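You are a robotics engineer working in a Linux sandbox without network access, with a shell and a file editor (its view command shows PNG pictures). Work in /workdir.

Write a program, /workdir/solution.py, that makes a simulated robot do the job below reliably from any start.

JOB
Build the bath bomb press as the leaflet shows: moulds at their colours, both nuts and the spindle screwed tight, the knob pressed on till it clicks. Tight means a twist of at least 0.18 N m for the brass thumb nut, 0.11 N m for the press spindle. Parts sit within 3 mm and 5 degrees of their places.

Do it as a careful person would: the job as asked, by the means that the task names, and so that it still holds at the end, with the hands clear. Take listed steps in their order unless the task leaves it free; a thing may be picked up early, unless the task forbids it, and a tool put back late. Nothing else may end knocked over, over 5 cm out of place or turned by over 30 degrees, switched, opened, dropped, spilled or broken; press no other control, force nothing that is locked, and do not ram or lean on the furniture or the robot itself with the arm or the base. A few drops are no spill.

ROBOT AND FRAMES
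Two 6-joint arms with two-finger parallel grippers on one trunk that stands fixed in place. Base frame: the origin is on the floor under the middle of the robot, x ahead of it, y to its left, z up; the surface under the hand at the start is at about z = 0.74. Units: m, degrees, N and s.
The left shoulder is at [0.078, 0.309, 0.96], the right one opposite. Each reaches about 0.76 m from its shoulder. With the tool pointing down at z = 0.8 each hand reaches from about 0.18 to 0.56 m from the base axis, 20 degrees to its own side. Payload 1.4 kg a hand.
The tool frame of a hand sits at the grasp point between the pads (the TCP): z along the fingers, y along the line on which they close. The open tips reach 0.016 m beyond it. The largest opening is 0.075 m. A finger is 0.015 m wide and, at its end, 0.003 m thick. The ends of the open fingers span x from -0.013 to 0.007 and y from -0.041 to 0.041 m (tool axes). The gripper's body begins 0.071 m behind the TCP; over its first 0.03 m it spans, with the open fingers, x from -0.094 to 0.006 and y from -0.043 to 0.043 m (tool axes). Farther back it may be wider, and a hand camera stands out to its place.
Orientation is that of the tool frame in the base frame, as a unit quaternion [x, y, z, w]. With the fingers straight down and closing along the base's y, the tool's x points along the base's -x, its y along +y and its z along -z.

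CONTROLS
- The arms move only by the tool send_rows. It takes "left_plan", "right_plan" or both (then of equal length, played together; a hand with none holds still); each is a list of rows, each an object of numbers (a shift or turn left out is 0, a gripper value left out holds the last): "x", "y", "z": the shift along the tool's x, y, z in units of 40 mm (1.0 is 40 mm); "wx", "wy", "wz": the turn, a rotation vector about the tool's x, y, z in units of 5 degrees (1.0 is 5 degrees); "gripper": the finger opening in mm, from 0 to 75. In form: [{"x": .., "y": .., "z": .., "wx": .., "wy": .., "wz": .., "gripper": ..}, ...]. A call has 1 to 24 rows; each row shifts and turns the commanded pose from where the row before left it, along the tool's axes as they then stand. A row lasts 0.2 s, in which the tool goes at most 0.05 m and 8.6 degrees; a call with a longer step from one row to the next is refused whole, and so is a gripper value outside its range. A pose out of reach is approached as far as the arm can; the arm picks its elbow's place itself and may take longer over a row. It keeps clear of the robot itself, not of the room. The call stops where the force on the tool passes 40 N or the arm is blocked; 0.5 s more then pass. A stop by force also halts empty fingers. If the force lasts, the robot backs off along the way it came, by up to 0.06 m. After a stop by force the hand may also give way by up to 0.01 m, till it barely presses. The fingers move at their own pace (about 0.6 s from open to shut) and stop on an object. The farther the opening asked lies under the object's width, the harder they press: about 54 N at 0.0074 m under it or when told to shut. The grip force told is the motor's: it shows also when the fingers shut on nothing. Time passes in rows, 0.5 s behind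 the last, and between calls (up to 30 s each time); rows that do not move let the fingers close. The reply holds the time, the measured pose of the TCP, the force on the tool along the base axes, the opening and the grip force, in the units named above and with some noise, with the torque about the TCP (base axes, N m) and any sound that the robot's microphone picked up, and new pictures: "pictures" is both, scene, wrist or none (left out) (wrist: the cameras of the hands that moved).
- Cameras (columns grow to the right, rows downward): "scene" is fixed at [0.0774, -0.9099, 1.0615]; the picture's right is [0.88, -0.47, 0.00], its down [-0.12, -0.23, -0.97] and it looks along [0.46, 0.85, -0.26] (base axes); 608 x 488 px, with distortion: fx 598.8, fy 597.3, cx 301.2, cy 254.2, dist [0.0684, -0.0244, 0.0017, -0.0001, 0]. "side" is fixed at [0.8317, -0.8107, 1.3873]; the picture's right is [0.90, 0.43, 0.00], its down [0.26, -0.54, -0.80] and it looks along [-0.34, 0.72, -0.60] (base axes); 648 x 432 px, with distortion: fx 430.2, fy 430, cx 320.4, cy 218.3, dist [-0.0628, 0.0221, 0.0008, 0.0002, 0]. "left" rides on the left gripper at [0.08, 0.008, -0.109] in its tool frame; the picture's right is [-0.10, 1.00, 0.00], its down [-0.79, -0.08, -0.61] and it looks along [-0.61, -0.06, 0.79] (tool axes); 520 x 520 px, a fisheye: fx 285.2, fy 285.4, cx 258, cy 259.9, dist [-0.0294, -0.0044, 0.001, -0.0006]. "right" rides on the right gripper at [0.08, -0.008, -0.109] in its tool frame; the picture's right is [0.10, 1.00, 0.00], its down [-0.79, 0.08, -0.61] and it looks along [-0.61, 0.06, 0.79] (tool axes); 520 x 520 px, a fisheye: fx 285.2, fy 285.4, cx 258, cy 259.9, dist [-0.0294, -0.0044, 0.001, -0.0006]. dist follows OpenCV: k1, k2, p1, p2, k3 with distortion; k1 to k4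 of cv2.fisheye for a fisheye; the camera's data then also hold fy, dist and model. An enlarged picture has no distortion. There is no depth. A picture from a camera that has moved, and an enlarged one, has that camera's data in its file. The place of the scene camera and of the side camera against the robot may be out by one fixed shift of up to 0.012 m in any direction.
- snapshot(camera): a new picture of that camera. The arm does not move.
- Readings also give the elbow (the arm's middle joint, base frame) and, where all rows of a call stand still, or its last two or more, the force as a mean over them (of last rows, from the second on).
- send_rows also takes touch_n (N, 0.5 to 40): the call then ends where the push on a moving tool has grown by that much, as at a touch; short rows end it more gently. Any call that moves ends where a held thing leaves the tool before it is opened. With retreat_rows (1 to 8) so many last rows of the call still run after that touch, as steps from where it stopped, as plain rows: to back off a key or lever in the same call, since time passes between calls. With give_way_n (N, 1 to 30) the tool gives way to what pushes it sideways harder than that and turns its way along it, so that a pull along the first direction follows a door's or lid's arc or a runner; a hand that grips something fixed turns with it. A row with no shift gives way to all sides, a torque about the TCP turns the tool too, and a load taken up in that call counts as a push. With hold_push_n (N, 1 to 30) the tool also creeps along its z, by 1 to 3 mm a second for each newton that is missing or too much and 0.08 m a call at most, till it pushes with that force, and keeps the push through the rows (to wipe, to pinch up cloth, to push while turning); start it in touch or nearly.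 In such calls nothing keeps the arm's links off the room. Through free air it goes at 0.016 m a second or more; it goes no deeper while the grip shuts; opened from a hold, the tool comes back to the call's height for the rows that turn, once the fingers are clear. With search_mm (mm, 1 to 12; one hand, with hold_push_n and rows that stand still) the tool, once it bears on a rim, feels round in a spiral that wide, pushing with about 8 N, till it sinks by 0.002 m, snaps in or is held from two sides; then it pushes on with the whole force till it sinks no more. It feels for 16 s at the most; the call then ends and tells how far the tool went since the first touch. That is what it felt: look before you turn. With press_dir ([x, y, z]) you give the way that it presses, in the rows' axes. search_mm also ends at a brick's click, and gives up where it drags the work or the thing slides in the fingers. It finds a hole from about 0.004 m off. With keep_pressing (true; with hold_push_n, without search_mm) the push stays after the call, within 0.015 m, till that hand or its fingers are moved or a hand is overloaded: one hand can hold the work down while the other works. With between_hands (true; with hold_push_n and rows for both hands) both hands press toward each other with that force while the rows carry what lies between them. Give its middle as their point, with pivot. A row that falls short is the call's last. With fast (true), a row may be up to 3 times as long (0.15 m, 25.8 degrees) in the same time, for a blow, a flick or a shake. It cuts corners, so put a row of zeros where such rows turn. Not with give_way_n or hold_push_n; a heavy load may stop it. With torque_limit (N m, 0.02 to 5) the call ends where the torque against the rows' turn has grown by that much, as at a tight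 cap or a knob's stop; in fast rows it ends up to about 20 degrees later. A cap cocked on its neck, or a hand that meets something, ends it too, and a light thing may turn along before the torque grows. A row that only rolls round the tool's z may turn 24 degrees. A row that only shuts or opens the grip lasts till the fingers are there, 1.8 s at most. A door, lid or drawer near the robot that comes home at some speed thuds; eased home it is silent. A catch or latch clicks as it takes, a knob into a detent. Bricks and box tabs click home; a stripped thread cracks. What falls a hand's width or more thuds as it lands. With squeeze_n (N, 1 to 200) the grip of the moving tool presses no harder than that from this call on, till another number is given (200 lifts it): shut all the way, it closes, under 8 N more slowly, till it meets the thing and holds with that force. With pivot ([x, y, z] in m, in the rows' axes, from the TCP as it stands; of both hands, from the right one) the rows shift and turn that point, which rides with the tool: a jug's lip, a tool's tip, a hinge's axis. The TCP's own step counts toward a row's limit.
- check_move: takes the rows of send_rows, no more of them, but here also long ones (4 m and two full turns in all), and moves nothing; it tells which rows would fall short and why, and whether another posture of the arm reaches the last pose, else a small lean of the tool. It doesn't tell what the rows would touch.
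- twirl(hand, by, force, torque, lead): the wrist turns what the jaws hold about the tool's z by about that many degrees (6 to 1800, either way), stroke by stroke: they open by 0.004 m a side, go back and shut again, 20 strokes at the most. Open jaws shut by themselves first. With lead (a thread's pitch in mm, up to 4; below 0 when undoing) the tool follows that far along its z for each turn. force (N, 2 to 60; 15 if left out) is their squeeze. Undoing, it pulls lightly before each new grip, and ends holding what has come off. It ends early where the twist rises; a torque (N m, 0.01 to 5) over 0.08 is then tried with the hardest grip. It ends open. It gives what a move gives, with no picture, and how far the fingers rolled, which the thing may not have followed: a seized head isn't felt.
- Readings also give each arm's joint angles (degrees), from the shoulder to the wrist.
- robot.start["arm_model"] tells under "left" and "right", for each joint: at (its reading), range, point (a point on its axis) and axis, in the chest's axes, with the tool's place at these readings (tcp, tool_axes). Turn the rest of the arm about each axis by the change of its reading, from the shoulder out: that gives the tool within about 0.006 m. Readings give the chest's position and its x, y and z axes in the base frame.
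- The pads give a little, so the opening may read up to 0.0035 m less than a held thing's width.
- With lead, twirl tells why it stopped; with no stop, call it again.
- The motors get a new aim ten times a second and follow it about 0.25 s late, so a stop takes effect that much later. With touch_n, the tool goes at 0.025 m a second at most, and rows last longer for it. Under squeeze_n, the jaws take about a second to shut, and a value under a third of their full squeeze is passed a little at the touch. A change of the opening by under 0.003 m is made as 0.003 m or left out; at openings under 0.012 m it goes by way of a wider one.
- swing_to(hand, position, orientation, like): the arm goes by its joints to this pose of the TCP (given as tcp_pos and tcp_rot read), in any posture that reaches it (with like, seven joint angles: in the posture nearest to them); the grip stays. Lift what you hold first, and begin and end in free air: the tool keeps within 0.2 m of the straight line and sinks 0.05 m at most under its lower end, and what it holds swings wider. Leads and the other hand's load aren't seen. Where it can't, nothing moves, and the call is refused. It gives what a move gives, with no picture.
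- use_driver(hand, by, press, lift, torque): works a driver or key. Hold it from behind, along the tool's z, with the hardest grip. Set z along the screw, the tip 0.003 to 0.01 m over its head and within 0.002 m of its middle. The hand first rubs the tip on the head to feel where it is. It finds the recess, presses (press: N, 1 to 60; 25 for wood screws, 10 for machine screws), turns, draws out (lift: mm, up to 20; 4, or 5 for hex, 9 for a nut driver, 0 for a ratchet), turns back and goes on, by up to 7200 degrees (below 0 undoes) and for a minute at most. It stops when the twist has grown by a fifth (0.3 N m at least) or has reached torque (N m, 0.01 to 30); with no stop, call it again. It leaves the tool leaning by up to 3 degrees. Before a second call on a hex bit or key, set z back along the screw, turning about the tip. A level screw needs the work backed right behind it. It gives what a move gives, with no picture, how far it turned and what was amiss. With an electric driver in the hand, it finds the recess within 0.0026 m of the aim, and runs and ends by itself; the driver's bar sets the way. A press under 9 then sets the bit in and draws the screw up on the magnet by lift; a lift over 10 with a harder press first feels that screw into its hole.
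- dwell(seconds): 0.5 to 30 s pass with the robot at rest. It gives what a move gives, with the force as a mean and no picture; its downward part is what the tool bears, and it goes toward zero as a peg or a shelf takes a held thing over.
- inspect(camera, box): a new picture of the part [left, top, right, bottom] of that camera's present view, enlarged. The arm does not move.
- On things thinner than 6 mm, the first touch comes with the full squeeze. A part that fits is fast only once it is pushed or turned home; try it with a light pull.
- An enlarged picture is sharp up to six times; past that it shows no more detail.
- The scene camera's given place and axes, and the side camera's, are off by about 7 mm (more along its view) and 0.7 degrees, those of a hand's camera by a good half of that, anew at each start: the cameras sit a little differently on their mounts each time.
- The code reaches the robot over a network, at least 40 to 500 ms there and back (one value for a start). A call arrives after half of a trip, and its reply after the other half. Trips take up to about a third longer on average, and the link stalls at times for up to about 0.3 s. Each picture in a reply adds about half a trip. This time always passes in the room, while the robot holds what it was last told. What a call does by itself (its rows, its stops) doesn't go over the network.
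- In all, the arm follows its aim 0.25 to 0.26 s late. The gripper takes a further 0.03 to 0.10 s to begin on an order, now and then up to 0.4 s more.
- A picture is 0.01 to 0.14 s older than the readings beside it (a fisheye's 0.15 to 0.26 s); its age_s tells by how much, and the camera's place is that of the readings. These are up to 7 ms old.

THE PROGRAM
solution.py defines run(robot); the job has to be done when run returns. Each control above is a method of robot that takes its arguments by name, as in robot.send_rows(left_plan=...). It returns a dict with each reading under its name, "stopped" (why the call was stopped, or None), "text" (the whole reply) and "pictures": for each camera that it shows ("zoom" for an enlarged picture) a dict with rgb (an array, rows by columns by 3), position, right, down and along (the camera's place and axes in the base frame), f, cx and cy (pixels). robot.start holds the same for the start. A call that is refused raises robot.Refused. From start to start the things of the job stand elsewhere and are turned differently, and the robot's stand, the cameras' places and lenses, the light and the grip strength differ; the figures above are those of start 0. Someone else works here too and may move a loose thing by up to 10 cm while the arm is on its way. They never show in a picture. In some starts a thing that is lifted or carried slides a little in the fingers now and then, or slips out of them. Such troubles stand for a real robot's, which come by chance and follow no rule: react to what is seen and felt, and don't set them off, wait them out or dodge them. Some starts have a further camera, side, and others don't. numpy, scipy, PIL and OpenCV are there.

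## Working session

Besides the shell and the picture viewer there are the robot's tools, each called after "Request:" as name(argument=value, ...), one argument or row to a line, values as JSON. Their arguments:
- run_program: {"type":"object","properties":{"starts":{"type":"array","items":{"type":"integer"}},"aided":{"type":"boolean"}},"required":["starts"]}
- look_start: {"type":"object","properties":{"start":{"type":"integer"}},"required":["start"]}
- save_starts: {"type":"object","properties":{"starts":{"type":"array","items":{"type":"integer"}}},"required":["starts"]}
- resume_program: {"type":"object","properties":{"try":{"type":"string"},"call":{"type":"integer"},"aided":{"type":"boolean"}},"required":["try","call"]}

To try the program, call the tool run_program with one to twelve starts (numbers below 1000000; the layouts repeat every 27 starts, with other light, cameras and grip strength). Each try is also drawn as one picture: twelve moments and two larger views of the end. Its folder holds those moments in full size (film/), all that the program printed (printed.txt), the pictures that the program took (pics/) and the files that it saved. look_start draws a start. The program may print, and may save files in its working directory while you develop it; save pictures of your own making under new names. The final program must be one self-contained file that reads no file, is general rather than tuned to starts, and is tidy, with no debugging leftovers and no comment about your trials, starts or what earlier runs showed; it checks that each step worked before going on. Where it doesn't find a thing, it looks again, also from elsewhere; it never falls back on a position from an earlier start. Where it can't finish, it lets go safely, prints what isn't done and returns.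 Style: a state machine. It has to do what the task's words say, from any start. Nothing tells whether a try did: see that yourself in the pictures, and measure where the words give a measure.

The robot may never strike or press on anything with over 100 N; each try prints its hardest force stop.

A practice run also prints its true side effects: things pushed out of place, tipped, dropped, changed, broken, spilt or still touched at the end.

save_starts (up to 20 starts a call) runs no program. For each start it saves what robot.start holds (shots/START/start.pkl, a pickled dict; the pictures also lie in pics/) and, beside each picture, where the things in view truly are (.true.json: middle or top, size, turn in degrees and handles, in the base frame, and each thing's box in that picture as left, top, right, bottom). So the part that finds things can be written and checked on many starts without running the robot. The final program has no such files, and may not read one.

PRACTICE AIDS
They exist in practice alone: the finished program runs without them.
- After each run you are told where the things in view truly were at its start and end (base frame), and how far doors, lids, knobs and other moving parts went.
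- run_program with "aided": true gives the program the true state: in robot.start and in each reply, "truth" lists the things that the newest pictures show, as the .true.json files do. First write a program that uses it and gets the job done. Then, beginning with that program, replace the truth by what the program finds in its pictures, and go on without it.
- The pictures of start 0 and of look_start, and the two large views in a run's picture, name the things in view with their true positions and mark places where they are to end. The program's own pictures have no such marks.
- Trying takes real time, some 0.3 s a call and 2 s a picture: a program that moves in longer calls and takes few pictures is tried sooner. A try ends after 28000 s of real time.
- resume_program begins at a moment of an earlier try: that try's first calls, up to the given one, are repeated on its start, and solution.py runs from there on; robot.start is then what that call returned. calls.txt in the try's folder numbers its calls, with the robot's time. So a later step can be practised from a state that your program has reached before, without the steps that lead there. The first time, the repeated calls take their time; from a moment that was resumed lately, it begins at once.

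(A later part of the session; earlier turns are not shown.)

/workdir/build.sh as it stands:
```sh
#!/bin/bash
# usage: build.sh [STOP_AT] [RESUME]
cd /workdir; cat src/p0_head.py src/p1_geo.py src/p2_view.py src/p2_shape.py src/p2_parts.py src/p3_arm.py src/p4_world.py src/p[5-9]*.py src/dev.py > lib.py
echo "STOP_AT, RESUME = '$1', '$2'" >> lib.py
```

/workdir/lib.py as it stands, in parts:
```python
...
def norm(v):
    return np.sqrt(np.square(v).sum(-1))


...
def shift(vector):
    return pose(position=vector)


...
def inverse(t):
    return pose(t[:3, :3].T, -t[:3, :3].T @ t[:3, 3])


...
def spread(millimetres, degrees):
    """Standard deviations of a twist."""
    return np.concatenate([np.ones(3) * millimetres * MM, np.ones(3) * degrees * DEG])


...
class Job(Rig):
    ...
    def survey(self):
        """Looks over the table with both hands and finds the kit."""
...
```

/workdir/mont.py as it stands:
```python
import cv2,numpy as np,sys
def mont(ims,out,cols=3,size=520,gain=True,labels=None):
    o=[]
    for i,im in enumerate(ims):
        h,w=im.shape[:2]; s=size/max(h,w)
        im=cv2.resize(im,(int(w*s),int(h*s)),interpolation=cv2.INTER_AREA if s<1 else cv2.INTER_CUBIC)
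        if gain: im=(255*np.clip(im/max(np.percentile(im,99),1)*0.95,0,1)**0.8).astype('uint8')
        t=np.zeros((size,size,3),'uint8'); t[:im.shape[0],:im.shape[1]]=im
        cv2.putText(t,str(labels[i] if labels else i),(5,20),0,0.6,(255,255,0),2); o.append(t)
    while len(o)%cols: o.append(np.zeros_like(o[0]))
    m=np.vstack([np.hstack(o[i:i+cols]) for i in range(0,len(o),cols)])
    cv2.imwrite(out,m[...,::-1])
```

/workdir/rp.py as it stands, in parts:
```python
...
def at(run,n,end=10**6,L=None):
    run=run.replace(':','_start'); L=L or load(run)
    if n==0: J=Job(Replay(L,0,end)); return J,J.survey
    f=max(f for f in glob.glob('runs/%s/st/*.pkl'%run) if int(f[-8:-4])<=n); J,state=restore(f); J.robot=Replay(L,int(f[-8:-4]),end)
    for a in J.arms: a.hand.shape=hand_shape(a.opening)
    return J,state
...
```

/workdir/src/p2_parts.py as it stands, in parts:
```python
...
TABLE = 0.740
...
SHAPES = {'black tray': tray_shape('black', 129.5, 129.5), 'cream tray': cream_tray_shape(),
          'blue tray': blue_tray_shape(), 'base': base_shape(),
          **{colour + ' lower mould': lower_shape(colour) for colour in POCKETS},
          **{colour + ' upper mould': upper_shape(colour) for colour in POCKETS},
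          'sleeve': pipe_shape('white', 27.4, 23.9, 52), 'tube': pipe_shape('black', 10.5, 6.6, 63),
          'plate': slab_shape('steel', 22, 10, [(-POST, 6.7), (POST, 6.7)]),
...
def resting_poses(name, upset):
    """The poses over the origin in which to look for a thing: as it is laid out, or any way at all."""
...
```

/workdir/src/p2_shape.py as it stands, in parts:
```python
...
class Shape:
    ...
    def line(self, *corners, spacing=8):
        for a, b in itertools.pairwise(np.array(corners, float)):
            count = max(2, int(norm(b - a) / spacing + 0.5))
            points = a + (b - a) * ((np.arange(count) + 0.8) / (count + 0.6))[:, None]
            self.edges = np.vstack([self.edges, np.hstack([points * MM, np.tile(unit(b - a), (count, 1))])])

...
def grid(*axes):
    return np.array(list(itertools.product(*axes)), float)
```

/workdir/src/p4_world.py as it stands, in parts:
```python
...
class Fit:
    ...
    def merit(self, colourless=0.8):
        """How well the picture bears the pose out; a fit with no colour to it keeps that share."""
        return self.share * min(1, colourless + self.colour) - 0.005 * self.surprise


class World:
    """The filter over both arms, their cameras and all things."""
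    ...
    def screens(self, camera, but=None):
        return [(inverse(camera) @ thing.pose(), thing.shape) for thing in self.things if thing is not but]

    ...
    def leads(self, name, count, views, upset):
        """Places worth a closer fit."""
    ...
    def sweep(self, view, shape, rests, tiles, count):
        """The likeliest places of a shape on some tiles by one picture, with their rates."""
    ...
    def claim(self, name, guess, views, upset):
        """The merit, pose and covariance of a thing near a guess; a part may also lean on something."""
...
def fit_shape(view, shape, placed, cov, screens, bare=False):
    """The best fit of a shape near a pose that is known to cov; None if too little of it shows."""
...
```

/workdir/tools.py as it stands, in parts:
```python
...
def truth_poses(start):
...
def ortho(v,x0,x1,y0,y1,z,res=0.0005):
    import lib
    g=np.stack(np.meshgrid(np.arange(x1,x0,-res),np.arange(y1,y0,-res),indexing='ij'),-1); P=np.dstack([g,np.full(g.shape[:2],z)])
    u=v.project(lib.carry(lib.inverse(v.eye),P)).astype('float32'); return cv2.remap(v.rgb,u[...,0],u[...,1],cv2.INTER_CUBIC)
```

```bash
cd /workdir; cat fake.py; cat rp.py; cat t30.py
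```

```text
import lib
from lib import *
from tools import *
import sys,time
class Fake:
    class Refused(Exception): pass
    def __init__(s,J): s.J=J; s.rows=0; s.calls=0; s.looks=0; s.C={a:a.chain(a.aim)[0] for a in J.arms}; s.q={a:a.aim for a in J.arms}; s.g={a:a.opening for a in J.arms}
    def reply(s):
        r={'stopped':None,'text':'','heard':'snap'}
        for a in s.J.arms:
            r[a.side+'_tcp_pos']=s.C[a][:3,3]; r[a.side+'_tcp_rot']=Rotation.from_matrix(s.C[a][:3,:3]).as_quat(); j=np.zeros(7); j[JOINTS]=np.degrees(s.q[a]); r[a.side+'_joint angles']=j; r[a.side+'_grip_width']=s.g[a]
            r[a.side+'_ft_torque']=[0,0,0.5]; r[a.side+'_contact_force']=[0,0,0]
        return r
    def send_rows(s,**k):
        s.calls+=1; s.rows+=max(len(k.get(a.side+'_plan',[])) for a in s.J.arms); m=3 if k.get('fast') else 1
        for a in s.J.arms:
            for row in k.get(a.side+'_plan',[]):
                t=np.array([row.get(x,0) for x in('x','y','z','wx','wy','wz')])*spread(40,5)
                assert norm(t[:3])<0.05*m and norm(t[3:])<8.6*DEG*m,t
                s.C[a]=s.C[a]@from_twist(t); s.q[a]=a.joints_for(s.C[a],s.q[a],-0.2)[0]
                if 'gripper' in row: s.g[a]=row['gripper']*MM or (0.012 if s.J.step.name=='base' else s.J.hold.width)
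        return s.reply()
def look(J,arm,*a):
    J.robot.looks+=1
    for t in J.world.things: t.fit=Fit(None,None,None,0.9,0.9,100,0)
Job.look=look
_w=Job.watch
def watch(J):
    if J.robot.state=='release': J.part.local=inverse(J.base.pose())@J.seat()
    return _w(J)
Job.watch=watch
def make(st):
    class R: start=load('009_start'+st)[0][2]
    J=Job(R); J.world=W=undump(pickle.load(open('/tmp/W%s.pkl'%st,'rb'))); J.left,J.right=J.arms=W.arms; J.arm=J.right; J.base=J.known('base')[0]
    for a in J.arms: a.hand.shape=hand_shape(a.opening); a.relax()
    for t in J.known('spindle'):
        if t.local[1,3]>0: W.forget(t)
    if not J.known('spindle'): W.add('spindle',{'27':shift((.591,-.509,.74)),'28':shift((.583,-.612,.74)),'32':shift((.579,-.552,.74)),'43':shift((.475,-.528,.74)),'46':shift((.66,-.53,.74))@yawed(2.5)@stances('spindle')[2][0]}.get(st,J.guesses('spindle')[0]),np.eye(6)*1e-6)
    if len(J.known('tube'))<2: W.add('tube',shift((.554,-.372,.753))@pose(turn(78*DEG*Y)),np.eye(6)*1e-6)
    J.robot=Fake(J); return J
def short(n): return n[:1]+n[-11:-9] if ' m' in n else n[:3]
def play(J,until=lambda J:False,verbose=False):
    out=[]; state=J.choose
    def nt(*a):
        if a[0]=='  route' and a[3]<-4: out.append('r%.0f'%a[3])
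        if a[0]=='  stage': out.append('(%d,%d|%.0f>%.0f)'%(a[1][0],a[1][1],np.degrees(np.arccos(a[2][2].clip(-1,1))),np.degrees(np.arccos(a[3][2].clip(-1,1)))))
        if verbose: print(*a)
    lib.note=nt
    while state and not until(J):
        J.robot.state=state.__name__; nt('==',state.__name__,J.step and J.step.name)
        if state.__name__=='grasp': out.append('%s:%s%.0f'%(short(J.part.name),J.arm.side[0],np.degrees(np.arccos(-J.hold.tool[2,2].clip(-1,1)))))
        if state.__name__=='finish' and J.step: out.append('GAVE UP'); break
        try: state=state()
        except Trouble as e: out.append('TROUBLE(%s)'%e); state=J.recover
    return out
if __name__=='__main__':
    for st in sys.argv[2:]:
        J=make(st); t0=time.time(); out=play(J,verbose=sys.argv[1]=='v')
        print(st,'cpu %.0f robot %.0fs looks %d'%(time.time()-t0,J.robot.rows*0.2+J.robot.calls*0.8,J.robot.looks),*out,flush=True)
import lib
from lib import *
from tools import *
class End(Exception): pass
class Replay:
    class Refused(Exception): pass
    def __init__(s,L,n,end): s.L=L; s.n=n; s.end=end; s.start=L[0][2]
    def __getattr__(s,name):
        def f(**k):
            if s.n>=s.end: raise End
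            s.n+=1; m,kk,r=s.L[s.n]
            if m!=name or k.get('camera')!=kk.get('camera'): raise End('diverged at %d: %s %s'%(s.n,name,m))
            return r
        return f
def at(run,n,end=10**6,L=None):
    run=run.replace(':','_start'); L=L or load(run)
    if n==0: J=Job(Replay(L,0,end)); return J,J.survey
    f=max(f for f in glob.glob('runs/%s/st/*.pkl'%run) if int(f[-8:-4])<=n); J,state=restore(f); J.robot=Replay(L,int(f[-8:-4]),end)
    for a in J.arms: a.hand.shape=hand_shape(a.opening)
    return J,state
def go(J,state,until=None):
    try:
        while state and not(until and until(J,state)):
            try: state=state()
            except Trouble as e: lib.note('TROUBLE',e); state=J.recover
    except End as e:
        if e.args: print(e)
    return state
def looks(run,a,b,pick=lambda J,v:True):
    """re-absorbs each logged picture from the checkpoints; yields job, view"""
    run=run.replace(':','_start'); L=load(run); got=[]; keep=lib.shown,lib.note; lib.note=lambda *a:None
    cps=sorted(int(f[-8:-4]) for f in glob.glob('runs/%s/st/*.pkl'%run))
    for c,d in zip(cps,cps[1:]):
        if a<=c<b and c:
            J,state=at(run,c,d,L)
            def sh(rig,v):
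                v.eye=v.arm.camera.pose(); v.n=J.robot.n; v.things=[(t.name,t.pose(),t.fit,t is v.arm.held) for t in J.world.things]; v.charts={}; v.side=v.arm.side; v.arm=None; got.append(v)
            lib.shown=sh; go(J,state)
    lib.shown,lib.note=keep; return got
from rp import *
import sys,time
for run in sys.argv[1:]:
    J,state=at(run,0); out=[]; lib.note=lambda *a: out.append(a) if a[0] in('  found','  unsure','missing') else None; lib.shown=lambda *a:None; t0=time.time()
    J.survey(); T=truth_poses(int(run.split(':')[1])); G=T[0][1]@inverse(J.base.local); o=[]; M={}
    for a in out:
        if a[0]=='  found': M.setdefault(a[1],[]).append(a[2])
    for b in J.world.things:
        p=(G@b.local)[:3,3]; c=[t[:3,3] for k,t in T if k==b.name]; e=min([p-x for x in c],key=norm) if c else p; m=M.get(b.name,[0]).pop(0)
        if norm(e)>0.005 or m<0.7 or b.name=='bar': o.append('%s %.2f %s'%(b.name[:7],m,(e*1000).round().astype(int)))
    print(run,'%.0fs'%(time.time()-t0),J.missing(),'; '.join(o),*[a[1:] for a in out if a[0]=='  unsure' and a[1:]],flush=True)
```

```bash
cd /workdir; export OMP_NUM_THREADS=1; ./build.sh; (timeout 560 python fake.py q 27 28 29 32 33 36 > /tmp/f1.txt 2>&1 &) ; timeout 560 python fake.py q 41 43 46 49 51 52 > /tmp/f2.txt 2>&1; sleep 5; cat /tmp/f1.txt /tmp/f2.txt | cut -c1-300
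```

```text
The press is built.
27 cpu 47 robot 764s looks 211 tlo:l5 ylo:l5 plo:l5 sle:l25 sle:l25 sle:l50 (400,100|0>0) sle:l0 tup:l0 yup:l0 pup:l0 tub:r20 tub:r25 pla:r21 (360,-500|0>0) pla:r0 bar:r27 (399,-80|16>0) bar:r0 nut:r0 nut:r0 (400,0|0>0) nut:l0 spi:r25 kno:r0
The press is built.
28 cpu 48 robot 717s looks 213 tlo:l5 ylo:l5 plo:l5 sle:l25 sle:l20 sle:l45 (400,400|0>0) sle:l0 tup:l0 yup:l0 pup:l0 tub:r20 tub:r25 pla:r20 (400,-119|0>0) pla:r10 bar:r65 (385,-459|49>0) bar:r0 nut:r0 nut:r0 (400,0|0>0) nut:l0 spi:r35 kno:r0
The press is built.
29 cpu 42 robot 743s looks 210 tlo:l5 ylo:l5 plo:l5 sle:l30 sle:l30 sle:l45 (400,40|0>0) sle:l0 tup:l0 yup:l0 pup:l0 tub:r20 tub:r25 pla:r11 (400,-79|0>0) pla:r0 bar:r27 (382,-459|32>0) bar:r0 nut:r0 nut:r0 (400,0|0>0) nut:l0 spi:r20 kno:r0
The press is built.
32 cpu 51 robot 767s looks 211 tlo:l5 ylo:l5 plo:l5 sle:l35 sle:l30 sle:l25 tup:l0 yup:l15 pup:l0 tub:r20 tub:r25 pla:r11 (400,-159|0>0) pla:r0 bar:r22 (399,-160|16>0) bar:r0 nut:r0 nut:r0 (400,-19|0>0) nut:l0 spi:r30 kno:r5
The press is built.
33 cpu 47 robot 763s looks 212 tlo:l5 ylo:l5 plo:l5 sle:l25 sle:l20 sle:l50 (400,100|0>0) sle:l0 tup:l0 yup:l0 pup:l0 tub:r20 tub:r25 pla:r30 (360,-500|0>0) pla:r0 bar:r32 (360,-500|16>0) bar:r0 nut:r0 nut:r0 (400,0|0>0) nut:l0 spi:r15 kno:r0
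The press is built.
36 cpu 54 robot 747s looks 213 tlo:l5 ylo:l5 plo:l5 sle:l30 sle:l25 sle:l20 tup:l0 yup:l0 pup:l0 tub:r20 tub:r55 (380,0|0>0) tub:l20 pla:r14 (401,-79|19>0) pla:r0 bar:r27 (360,-500|16>0) bar:r0 nut:r0 nut:r0 (400,0|0>0) nut:l0 spi:r15 kno:r5
The press is built.
41 cpu 53 robot 713s looks 213 tlo:l5 ylo:l5 plo:l5 sle:l25 sle:l25 sle:l25 tup:l0 yup:l0 pup:l0 tub:r20 tub:r25 pla:r10 bar:r25 (399,-79|16>0) bar:r0 nut:r0 nut:r0 (400,0|0>0) nut:l0 spi:r10 kno:r0
The press is built.
43 cpu 45 robot 719s looks 200 tlo:l5 ylo:l5 plo:l5 sle:l30 sle:l30 sle:l0 tup:l0 yup:l0 pup:l0 tub:r20 tub:r25 pla:r21 (340,-500|0>0) pla:r0 bar:r22 (399,-80|16>0) bar:r0 nut:r0 nut:r0 (400,0|0>0) nut:l0 spi:r5 kno:r5
The press is built.
46 cpu 52 robot 792s looks 216 tlo:l5 ylo:l5 plo:l5 sle:l30 sle:l30 sle:l25 tup:l20 yup:l0 pup:l0 tub:r20 tub:r25 pla:r21 (400,-139|0>0) pla:r0 bar:r27 (399,-140|16>0) bar:r0 nut:r0 nut:r0 (400,0|0>0) nut:l0 spi:r50 (399,-141|90>90) spi:r55 kno:r5
The press is built.
49 cpu 44 robot 744s looks 220 tlo:l5 ylo:l5 plo:l5 sle:l35 sle:l25 sle:l45 (420,360|0>0) sle:l0 tup:l0 yup:l15 pup:l0 tub:r20 tub:r25 pla:r11 (400,-159|0>0) pla:r0 bar:r27 (399,-160|16>0) bar:r0 nut:r0 nut:r0 (400,-19|0>0) nut:l0 spi:r20 kno:r10
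The press is built.
51 cpu 49 robot 713s looks 214 tlo:l5 ylo:l5 plo:l5 sle:l30 (360,220|0>0) sle:l0 sle:l30 sle:l40 tup:l0 yup:l0 pup:l0 tub:r25 tub:r25 pla:r11 (420,-59|0>0) pla:r10 bar:r27 (399,-180|16>0) bar:r0 nut:r0 (400,0|0>0) nut:l0 nut:r0 spi:r0 kno:r0
The press is built.
52 cpu 54 robot 751s looks 212 tlo:l5 ylo:l5 plo:l5 sle:l30 sle:l25 sle:l50 (400,380|0>0) sle:l0 tup:l0 yup:l0 pup:l0 tub:r20 tub:r25 pla:r11 (400,-139|0>0) pla:r10 bar:r22 (400,-139|16>0) bar:r0 nut:r0 nut:r5 (400,0|0>0) nut:l0 spi:r20 kno:r0
```

```bash
cd /workdir; export OMP_NUM_THREADS=1; cat tools.py; (python t30.py 020:29 020:27 > /tmp/f1.txt 2>&1 &) ; python t30.py 020:51 020:36; sleep 3; cat /tmp/f1.txt; head -40 runs/020_start29/notes.txt | cut -c1-200
```

```text
import pickle,glob,cv2,numpy as np
from mont import mont
def load(d):
    f=open(glob.glob(f'/workdir/runs/{d}/log.pkl')[0],'rb'); L=[]
    while True:
        try: x=pickle.load(f)
        except Exception: break
        if isinstance(x,list): return [e[:3] for e in x]
        L.append(x)
    return L
def shots(L,cams=('left','right')):
    out=[]; last={}
    for i,(n,k,r) in enumerate(L):
        last={**last,**r}; out+=[(i,c,last) for c in r.get('pictures',{}) if c in cams]
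    return out
def overlay(W,v,things=None,sc=1.5):
    import lib
    im=cv2.resize(v.rgb,None,fx=sc,fy=sc,interpolation=cv2.INTER_CUBIC); im=(255*np.clip(im/np.percentile(im,99),0,1)**0.8).astype('uint8'); cam=v.arm.camera.pose()
    for t in things or W.things+[v.arm.hand]:
        Z=lib.inverse(cam)@t.pose(); h=t is v.arm.hand
        e=lib.visible(v,t.shape,Z,[] if h else v.screens+W.screens(cam,t),h)[0]
        col=(0,255,0) if t.fit and t.fit.merit()>0.4 else (255,0,0)
        for u in v.project(lib.carry(Z,e[:,:3])): cv2.circle(im,tuple(int(x) for x in ((u+0.5)*sc-0.5)*16),12,col,-1,cv2.LINE_AA,4)
    return im
np.set_printoptions(precision=2,suppress=True,linewidth=190)
KIND={'press base':'base','mould sleeve':'sleeve','stop tube':'tube','brass thumb nut':'nut','wide press plate':'plate','red head bar':'bar'}
def truth_poses(start):
    from truth import things
    from lib import turn,pose,Z,DEG
    O=[]
    for t in things(start%27):
        k=KIND.get(t['name'],t['name']); R=turn(Z*(t['yaw']+90)*DEG) if k in('base','plate','bar') else np.eye(3)
        p=np.array([*t['centre'][:2],t['foot_top_z'][0]])
        if k=='base': p+=R@[0.0055,0,0.019]
        O.append((k,pose(R,p)))
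    return sorted(O,key=lambda o:o[0]!='base')
def replay_truth(d,extra=()):
    """views with camera poses in the true frame"""
    import lib
    L=load(d); W=lib.World(L[0][2]); V=[]
    for k,T in truth_poses(int(d.split('start')[1])):
        W.things.append(W.enrol(lib.Body(k,lib.SHAPES[k],None,T),lib.spread((0.4,0.4,0.15),(0.05,0.05,0.3 if k in('base','plate','bar') else 0))))
    last=L[0][2]
    for i,(n,k,r) in enumerate(L):
        if 'left_tcp_pos' in r: last=r
        for c,p in r.get('pictures',{}).items():
            side=k.get('camera') if c=='zoom' else c
            if side not in('left','right') or i==0: continue
            for a in W.arms: a.read(last)
            v=lib.View(p); a=W.arms[side=='right']; W.absorb(v,a,{}); v.eye=a.camera.pose(); v.i=i; v.fits=[(t,t.fit) for t in W.things if t.fit]; V.append(v)
    return W,V
def rays(v,uv):
    d=(np.asarray(uv,float)-v.centre)/v.focal
    if v.fisheye is None: return np.concatenate([d,np.ones_like(d[...,:1])],-1)
    r=np.linalg.norm(d,axis=-1,keepdims=True)+1e-9; t=r.copy()
    for _ in range(6): t=r/np.polyval([*v.fisheye[::-1],1],t*t)
    return np.concatenate([d/r*np.sin(t),np.cos(t)],-1)
def hit(v,uv,val,ax=2):
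    d=rays(v,uv)@v.eye[:3,:3].T; o=v.eye[:3,3]; return o+d*((val-o[ax])/d[...,ax])[...,None]
def ortho(v,x0,x1,y0,y1,z,res=0.0005):
    import lib
    g=np.stack(np.meshgrid(np.arange(x1,x0,-res),np.arange(y1,y0,-res),indexing='ij'),-1); P=np.dstack([g,np.full(g.shape[:2],z)])
    u=v.project(lib.carry(lib.inverse(v.eye),P)).astype('float32'); return cv2.remap(v.rgb,u[...,0],u[...,1],cv2.INTER_CUBIC)
020:51 46s [] base 0.00 [0 0 0]; bar 0.86 [ 1 -2 -3]; knob 0.92 [ 457 -463  741]; cream t 0.76 [ 518 -370  738]; black t 0.64 [546 250 741]; blue tr 0.57 [617  -5 740]; spindle 0.73 [ 539 -457  745]
020:36 48s ['tube'] base 0.00 [0 0 0]; bar 0.92 [ 1 -1 -1]; knob 0.90 [ 469 -510  737]; cream t 0.83 [ 519 -370  739]; blue tr 0.61 [618 -70 741]; black t 0.56 [542 260 743]; spindle 0.75 [ 551 -489  739] ('tube 0.38 [400. 350. 742.]', 'tube 0.34 [ 562. -369.  745.]', 'tube 0.33 [400. 338. 742.]')
020:29 47s ['sleeve'] base 0.00 [0 0 0]; bar 0.84 [ 1  1 11]; knob 0.90 [ 471 -508  736]; cream t 0.83 [ 521 -369  739]; blue tr 0.63 [618 -69 740]; black t 0.58 [543 248 744]; spindle 0.77 [ 593 -440  743] ('sleeve 0.29 [ 456. -295.  740.]', 'sleeve 0.29 [ 456. -302.  742.]', 'sleeve 0.25 [ 460. -330.  742.]')
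020:27 47s [] base 0.00 [0 0 0]; bar 0.95 [ 0  0 -1]; knob 0.95 [ 483 -429  741]; cream t 0.84 [ 521 -369  740]; blue tr 0.69 [617 -70 740]; black t 0.56 [533 279 742]; spindle 0.81 [ 606 -500  739]
   0    0 == survey base right
   2    3     look r 
   3    3     look l 
   5    8     look r 
   6    8     look l 
   8   13     look r 
   9   13     look l 
  11   17     look r 
  12   17     look l 
  14   22     look r 
  15   22     look l 
  17   26     look r 
  18   26     look l 
  18   26   found teal lower mould 0.8 [458.23 247.96 744.18] [ 0.01 -0.01  1.  ]
  18   26   found yellow lower mould 0.8 [458.29 332.9  744.7 ] [ 0.01 -0.01  1.  ]
  18   26   found pink lower mould 0.82 [457.75 163.48 743.87] [ 0.01 -0.01  1.  ]
  18   26   found sleeve 0.86 [627.07 162.65 744.08] [-0.01 -0.    1.  ]
  18   26   found sleeve 0.8 [627.19 247.52 745.27] [-0.01 -0.    1.  ]
  18   26   found teal upper mould 0.84 [542.77 332.46 744.57] [-0.01  0.01  1.  ]
  18   26   found yellow upper mould 0.87 [542.99 162.56 742.9 ] [-0.01  0.01  1.  ]
  18   26   found pink upper mould 0.83 [543.31 247.66 743.28] [-0.01  0.01  1.  ]
  18   26   found tube 0.85 [ 555.09 -302.5   743.04] [-0.  0.  1.]
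  18   26   found tube 0.76 [ 551.6  -494.16  739.97] [-0. -0.  1.]
  18   26   found plate 0.78 [585.84 -72.95 755.02] [-0.01 -0.    1.  ]
  18   26   found bar 0.85 [ 664.5  -149.31  754.55] [-0.    0.04  1.  ]
  18   26   found nut 0.83 [ 453.19 -384.92  741.81] [-0. -0.  1.]
  18   26   found nut 0.84 [ 474.4  -297.72  741.97] [-0.  0.  1.]
  18   26   found knob 0.9 [ 464.21 -510.62  735.92] [0.02 0.02 1.  ]
  18   26   found cream tray 0.83 [ 514.76 -372.23  738.67] [-0. -0.  1.]
  18   26   found blue tray 0.63 [613.98 -72.73 740.17] [-0.02 -0.    1.  ]
  18   26   found black tray 0.58 [540.96 245.35 743.71] [-0.01 -0.01  1.  ]
  18   26   unsure sleeve 0.29 [ 456. -295.  740.] sleeve 0.29 [ 456. -302.  742.] sleeve 0.25 [ 460. -330.  742.]
  18   26   found spindle 0.77 [ 586.73 -443.2   742.9 ] [0. 0. 1.]
  18   26   unsure
  18   26 missing ['sleeve']
  18   26 == choose base right
  18   26 == search base right
  18   26   route right 0.97 0.0
  19   60   route left 0.932 0.0
  22   66     look l 
```

```bash
cd /workdir; export OMP_NUM_THREADS=1; cat ov.py; sed -n 40,110p runs/020_start29/notes.txt | cut -c1-200; python - <<'E'
from tools import *
for k,T in truth_poses(29): print(k,T[:3,3])
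E
python ov.py 020:29 12 15 18
```

```text
import sys,cv2,glob
from mont import mont
ims=[];lab=[]
for a in sys.argv[1:]:
    if '_' in a or ':' in a: run=a if '_' in a else a.replace(':','_start'); continue
    F=sorted(glob.glob(f'/workdir/runs/{run}/ov/*.jpg')); f=min(F,key=lambda f:abs(int(f[-8:-4])-int(a))); ims.append(cv2.imread(f)[...,::-1]); lab.append(run[9:]+':'+f[-8:-4])
n=len(ims); mont(ims,'/workdir/v/a.png',3 if n>4 or n==3 else 2,620 if n>4 or n==3 else 780,gain=False,labels=lab)
  22   66     look l 
  22   66   route left 0.851 0.0
  25   75     look l 
  25   75   unsure sleeve 0.32 [572. 159. 806.] sleeve 0.29 [599. 145. 805.] sleeve 0.29 [607. 216. 809.]
  25   75   route left 0.838 0.0
  28   86     look l 
  28   86   route left 0.837 0.0
  30   90     look l 
  30   90   unsure sleeve 0.40 [568. 174. 811.] sleeve 0.30 [566. 182. 809.] sleeve 0.29 [607. 224. 809.]
  30   90   route left 0.858 0.0
  32   97     look l 
  32   97   route left 0.856 0.0
  34  101     look l 
  34  101   found sleeve 0.64 [660.38 379.97 769.06] [ 0.26  0.97 -0.  ]
  34  101   unsure
  34  101 == choose base right
  34  101 == check_base base right
  34  101   base [491.11 -72.99 759.  ] -0.30730522662856385
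  34  101 == grasp_base base right
  34  101   post left 2.1
  34  101   post right 2.3
  34  101   route left 0.94 0.0
  36  111     look l base:0.75
  36  111   route right 0.969 -1.7
  38  115     look r base:0.81
  40  118     look l base:0.75
  41  118     look r base:0.82
  43  121     look l base:0.73
  44  121     look r base:0.79
  45  123 == move_base base right
  52  137   shifted base [ 31.47 -13.66   1.47   0.12  -0.07  -0.29] 0.25 0.81
  52  137     look l base:0.81
  53  137     look r base:0.80
  53  137 == choose base right
  53  137 == check_base base right
  53  137   base [331.31 -12.45 759.32] -0.2343242554399265
  53  137 == grasp_base base right
  53  137   post left 2.4
  53  137   post right 2.33
  53  137   route right 0.94 0.0
  55  142     look r base:0.84
  55  142   route left 0.94 0.0
  57  146     look l base:0.83
  59  149     look l base:0.81
  60  149     look r base:0.75
  62  152     look l base:0.82
  63  152     look r base:0.72
  64  154 == move_base base right
  71  165     look l base:0.86
  72  165     look r base:0.82
  72  165 == choose base right
  72  165 == check_base base right
  72  165   base [303.19  -1.2  759.15] -0.3879100451906373
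  72  165 == choose base right
  72  165   sits [152.93 328.47 -10.47] 0.9
  72  165 == plan teal lower mould right
  72  165   plan left True 1.45 0.05 [ 0.09  0.   -1.  ] [457.83 248.25 744.21] [ 0.01 -0.01  1.  ]
  72  165 == grasp teal lower mould left
  72  165   route right 0.97 0.0
  73  170   route left 0.94 0.0
  75  174     look l tlow:0.75
  75  174   at grasp [ -0.7   -1.38 -51.24   0.12  -0.18   0.05]
  77  177     look l tlow:0.74
  77  177   at grasp [  1.15  -0.14 -24.78   0.19  -0.21   0.08]
  79  179     look l tlow:0.68
  79  179   at grasp [-0.24  0.47  0.24  0.18  0.19  0.08]
  80  181   took teal lower mould 43.7
  82  183   shifted teal lower mould [ 0.73 -0.17  1.3  -0.93 -6.46  0.02] 0.61 0.73
  82  183     look l tlow:0.73
  82  183   in hand [ 2.37  0.2  -1.77  0.79 -7.01  0.01]
  82  183 == bring teal lower mould left
base [ 0.5  -0.07  0.76]
nut [ 0.46 -0.38  0.74]
nut [ 0.48 -0.29  0.74]
sleeve [0.63 0.17 0.74]
sleeve [0.63 0.25 0.74]
sleeve [0.7  0.4  0.74]
pink lower mould [0.46 0.17 0.74]
pink upper mould [0.55 0.25 0.74]
bar [ 0.67 -0.15  0.74]
tube [ 0.56 -0.49  0.74]
tube [ 0.56 -0.3   0.74]
teal lower mould [0.46 0.25 0.74]
teal upper mould [0.55 0.33 0.74]
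plate [ 0.59 -0.07  0.76]
yellow lower mould [0.46 0.33 0.74]
yellow upper mould [0.55 0.17 0.74]
```

View /workdir/v/a.png

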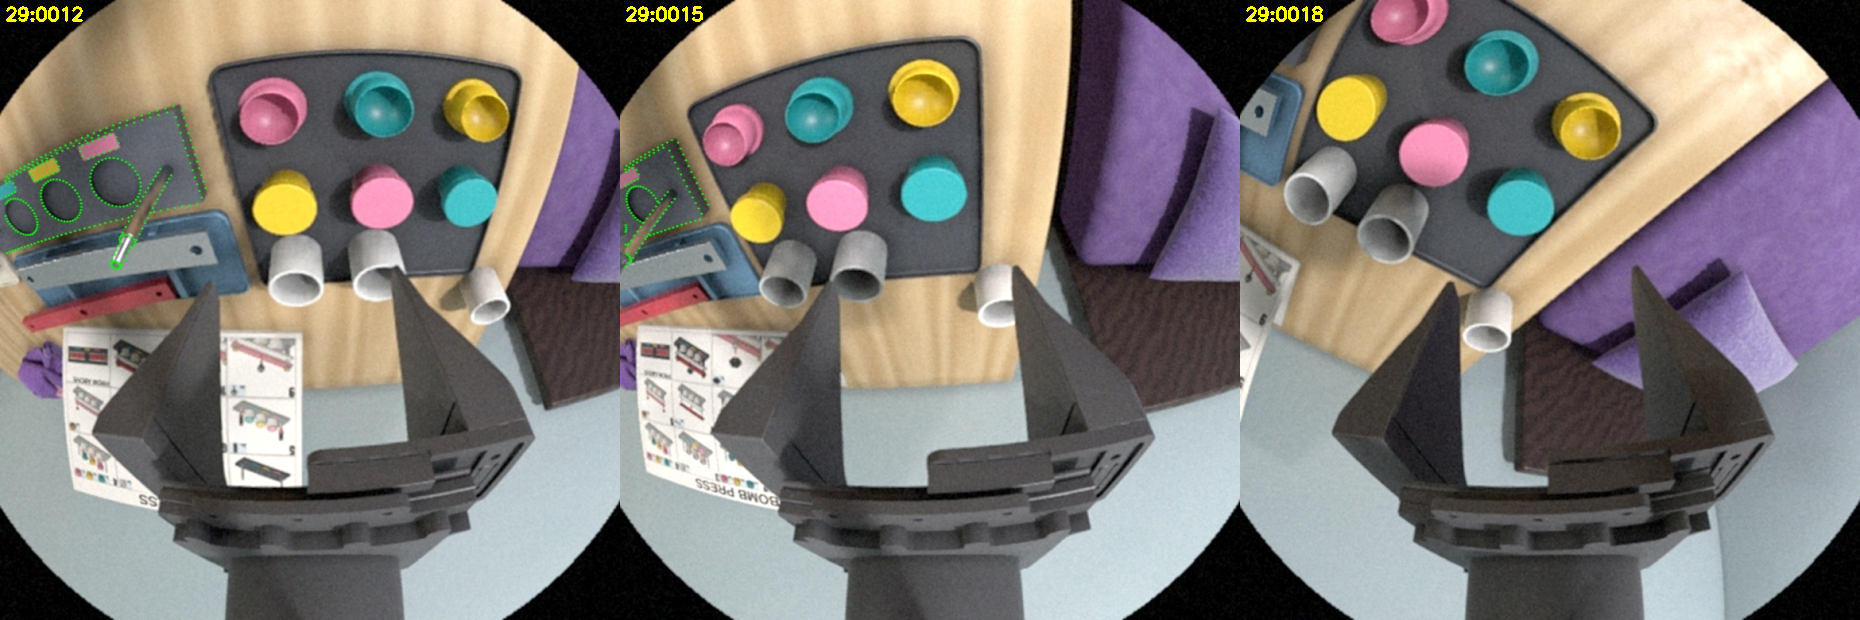

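```bash
cd /workdir; export OMP_NUM_THREADS=1; cat > t31.py <<'E'
from rp import *
import sys
J,state=at('020:29',0); lib.note=lambda *a:None; lib.shown=lambda *a:None
W=J.world; got={}
of=World.find
class Stop(Exception): pass
def f(s,names,views,*a,**k):
    got['v']=views; of(s,names[:3],views); raise Stop
World.find=f
try: J.survey()
except Stop: pass
views=got['v']
L=list(W.leads('sleeve',3,views,False))
for p in L: print(p[:3,3]*1000, round(W.claim('sleeve',p,views,False)[0],2))
g=shift((0.694,0.397,0.742))
print(W.claim('sleeve',g,views,False)[:2])
for v in views:
    ft=fit_shape(v,SHAPES['sleeve'],inverse(v.eye)@g,np.diag(spread(4,0.5)**2),v.screens+W.screens(v.eye))
    if ft: print(v.arm.side,ft.merit(0.3),ft.share,ft.colour,ft.count,(v.eye@ft.placed)[:3,3]*1000, norm(ft.placed[:3,3]))
    tiles=grid(np.arange(0.22, 0.77, 0.06), np.arange(-0.69, 0.52, 0.06), [TABLE]); near=norm(tiles - v.eye[:3, 3]) < 0.42
    print([(round(float(r),3),(p[:2,3]*1000).round()) for r,p in W.sweep(v,SHAPES['sleeve'],resting_poses('sleeve',False),tiles[near],5)])
E
python t31.py
```

```text
[628. 162. 742.] 0.86
[628. 246. 742.] 0.8
[ 456. -294.  742.] 0.29
[ 460. -330.  742.] 0.25
[ 448. -386.  742.] 0.24
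[ 460. -318.  742.] 0.2
[ 456. -302.  742.] 0.29
[ 440. -386.  742.] 0.22
[ 448. -330.  742.] 0.24
[ 440. -398.  742.] 0.17
(np.float64(0.765553517528099), array([[ 1.  , -0.  , -0.  ,  0.7 ],
       [-0.  ,  1.  , -0.  ,  0.4 ],
       [ 0.  ,  0.  ,  1.  ,  0.74],
       [ 0.  ,  0.  ,  0.  ,  1.  ]]))
right 0.8016422762020654 0.8042429451792383 0.83087754 113 [692.98 398.03 743.86] 0.7247624471585283
[(0.297, array([ 532., -330.])), (0.294, array([ 424., -362.])), (0.289, array([ 464., -270.])), (0.269, array([ 524., -322.])), (0.268, array([ 532., -270.]))]
left 0.7845937951890566 0.7902197866519413 0.7378893 112 [695.87 396.46 745.77] 0.5224790595089296
[(0.145, array([532., 170.])), (0.129, array([532., 250.])), (0.063, array([536., 182.]))]
[(0.436, array([ 456., -294.])), (0.385, array([ 456., -302.])), (0.375, array([ 440., -386.])), (0.333, array([ 548., -294.])), (0.315, array([ 456., -338.]))]
left 0.8225532666928463 0.8252064459637957 0.7322765 61 [696.74 397.02 742.96] 0.49967122824161364
[(0.766, array([628., 246.])), (0.748, array([628., 162.])), (0.321, array([628., 238.]))]
[(0.338, array([ 452., -302.])), (0.333, array([ 540., -434.])), (0.33, array([ 472., -302.])), (0.299, array([ 452., -434.])), (0.291, array([ 456., -378.]))]
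[(0.863, array([628., 162.]))]
[(0.373, array([ 448., -330.])), (0.327, array([ 468., -330.])), (0.268, array([ 448., -454.])), (0.267, array([ 536., -434.])), (0.251, array([ 452., -406.]))]
left 0.7664540160099635 0.7684710065262352 0.77174443 112 [694.35 398.29 743.69] 0.4692564482343694
[(0.773, array([628., 166.])), (0.59, array([628., 250.]))]
[(0.287, array([ 528., -278.])), (0.278, array([ 548., -262.])), (0.232, array([ 720., -242.])), (0.23, array([ 548., -442.])), (0.22, array([ 460., -434.]))]
left 0.7316028425776239 0.7339565413975596 0.86358315 74 [694.82 398.9  743.13] 0.42097761693866265
[(0.459, array([628., 246.])), (0.227, array([648., 402.])), (0.22, array([668., 406.])), (0.19, array([608., 254.]))]
[(0.409, array([ 460., -330.])), (0.398, array([ 448., -386.])), (0.393, array([ 460., -318.])), (0.357, array([ 440., -398.])), (0.302, array([ 544., -430.]))]
left 0.7652505710881946 0.7705688498901694 0.8734486 105 [696.63 395.1  743.18] 0.4199954004045561
[(0.658, array([628., 162.])), (0.511, array([628., 246.]))]
```

```bash
cd /workdir; python ov.py 020:29 32 34
```

```text
(no output)
```

View /workdir/v/a.png

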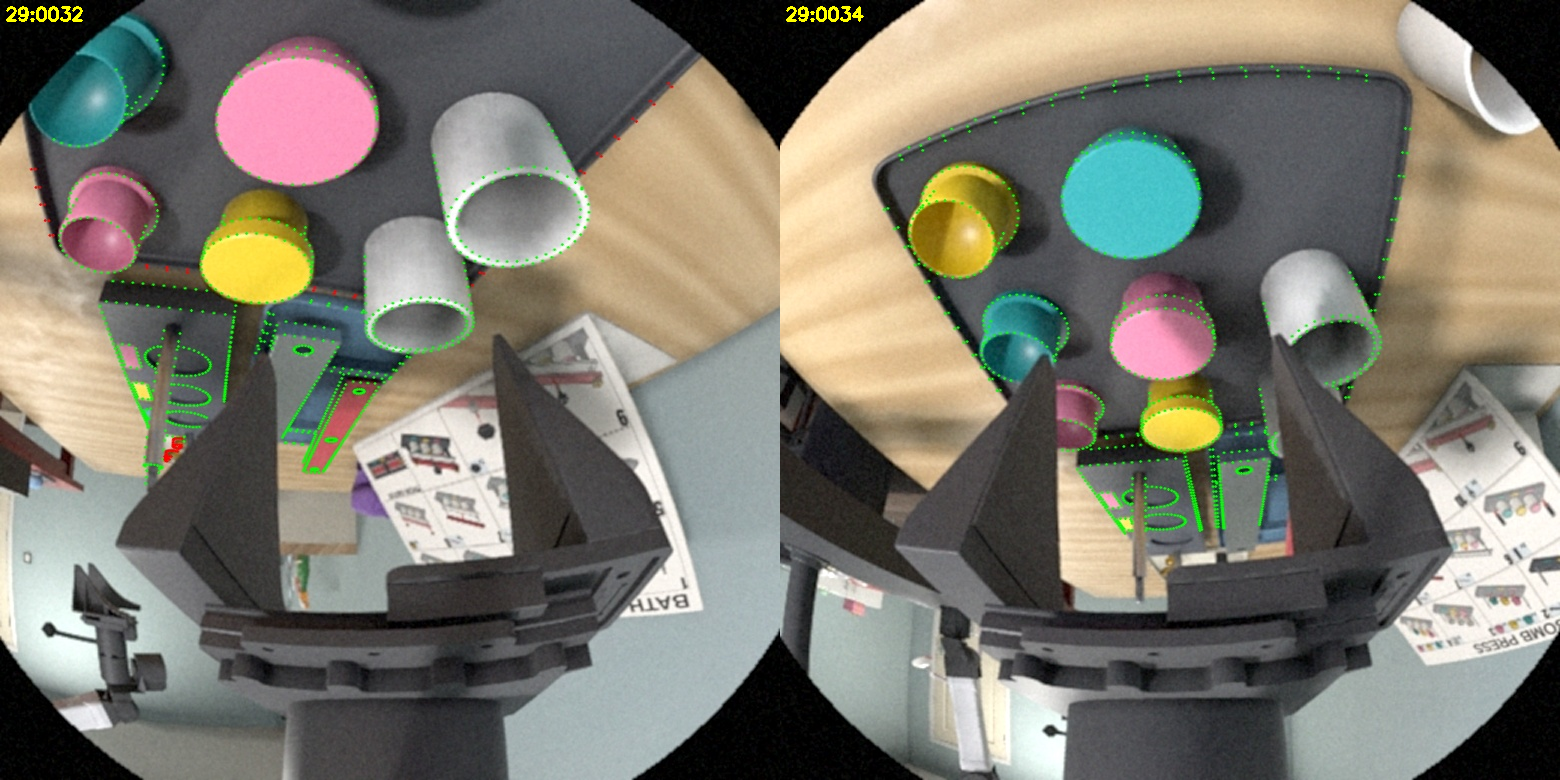

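```bash
cd /workdir; cat ed.py; python ov.py 020:27 75 77 020:51 75 020:36 75
```

```text
def sub(f,a,b,n=1):
    f='/workdir/src/'+f if '/' not in f else f
    s=open(f).read(); assert a in s,(f,a); open(f,'w').write(s.replace(a,b) if n==0 else s.replace(a,b,n))
def cut(f,a,b,new):
    f='/workdir/src/'+f if '/' not in f else f
    s=open(f).read(); i=s.index(a); j=s.index(b,i) if b else len(s); open(f,'w').write(s[:i]+new+s[j:])
```

View /workdir/v/a.png

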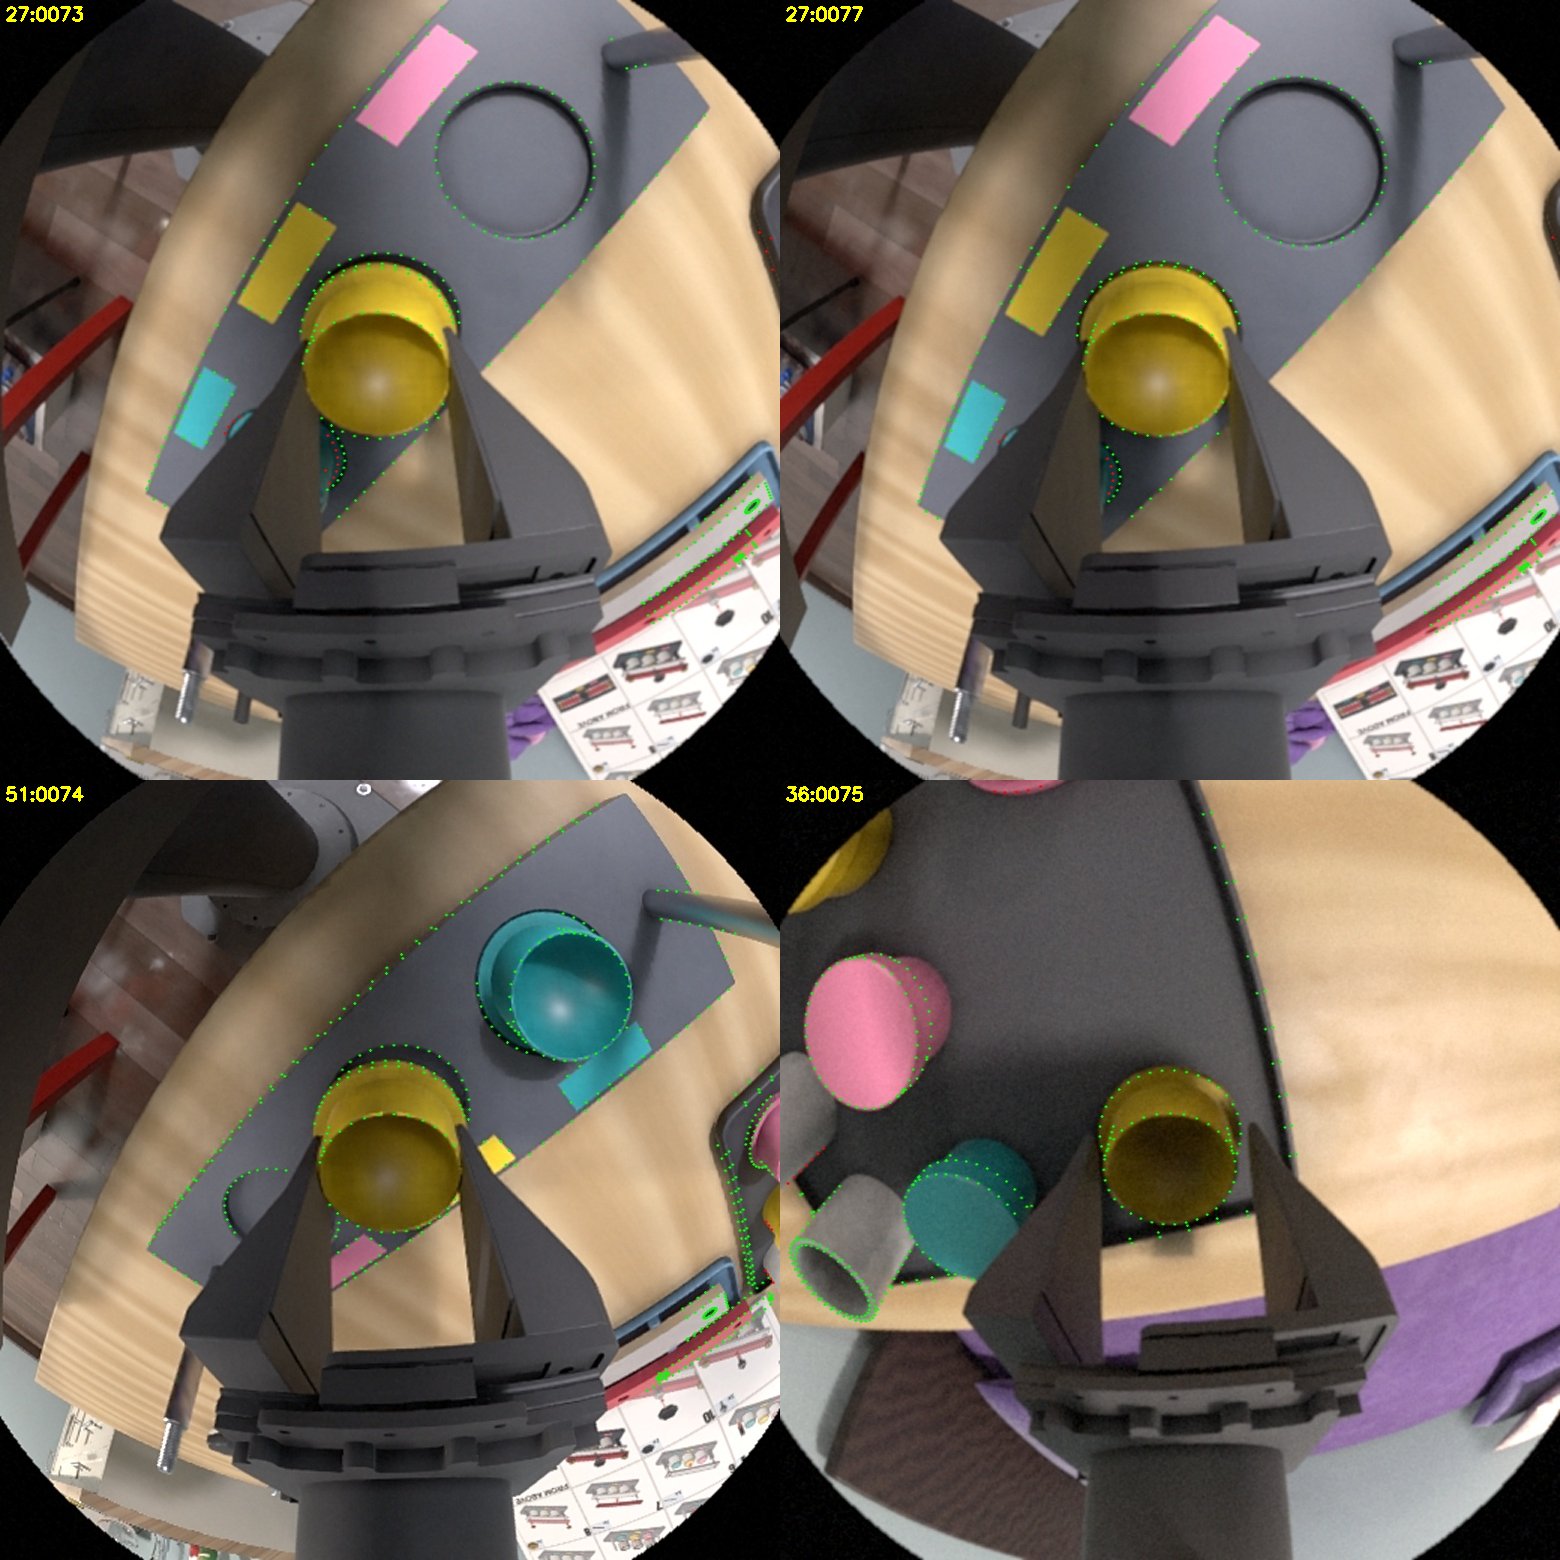

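```bash
cd /workdir; export OMP_NUM_THREADS=1; cat > t32.py <<'E'
from rp import *
import sys
ims=[];lab=[]
class Stop(Exception): pass
of=World.find
for run in ['020:27','020:36','020:29']:
    J,state=at(run,0); lib.note=lambda *a:None; lib.shown=lambda *a:None
    got={}
    def f(s,names,views,*a,**k):
        got['v']=views; of(s,[],views); raise Stop
    World.find=f
    try: J.survey()
    except Stop: pass
    V=got['v']
    for v,(x0,x1,y0,y1) in (V[7],(0.38,0.72,0.08,0.44)),(V[0],(0.5,0.72,-0.28,0.14)):
        im=ortho(v,x0,x1,y0,y1,0.75,0.0006).copy()
        for x in np.arange(0.4,0.72,0.05): cv2.line(im,(0,int((x1-x)/0.0006)),(12,int((x1-x)/0.0006)),(255,0,0)); cv2.putText(im,'%.2f'%x,(14,int((x1-x)/0.0006)+4),0,0.4,(255,0,0))
        for y in np.arange(-0.25,0.45,0.05): cv2.line(im,(int((y1-y)/0.0006),0),(int((y1-y)/0.0006),40),(255,0,0)); cv2.putText(im,'%.2f'%y,(int((y1-y)/0.0006),50),0,0.4,(255,0,0))
        ims.append(im); lab.append(run)
mont(ims[::2]+ims[1::2],'/workdir/v/a.png',3,620,labels=lab[::2]+lab[1::2])
E
python t32.py
```

```text
(no output)
```

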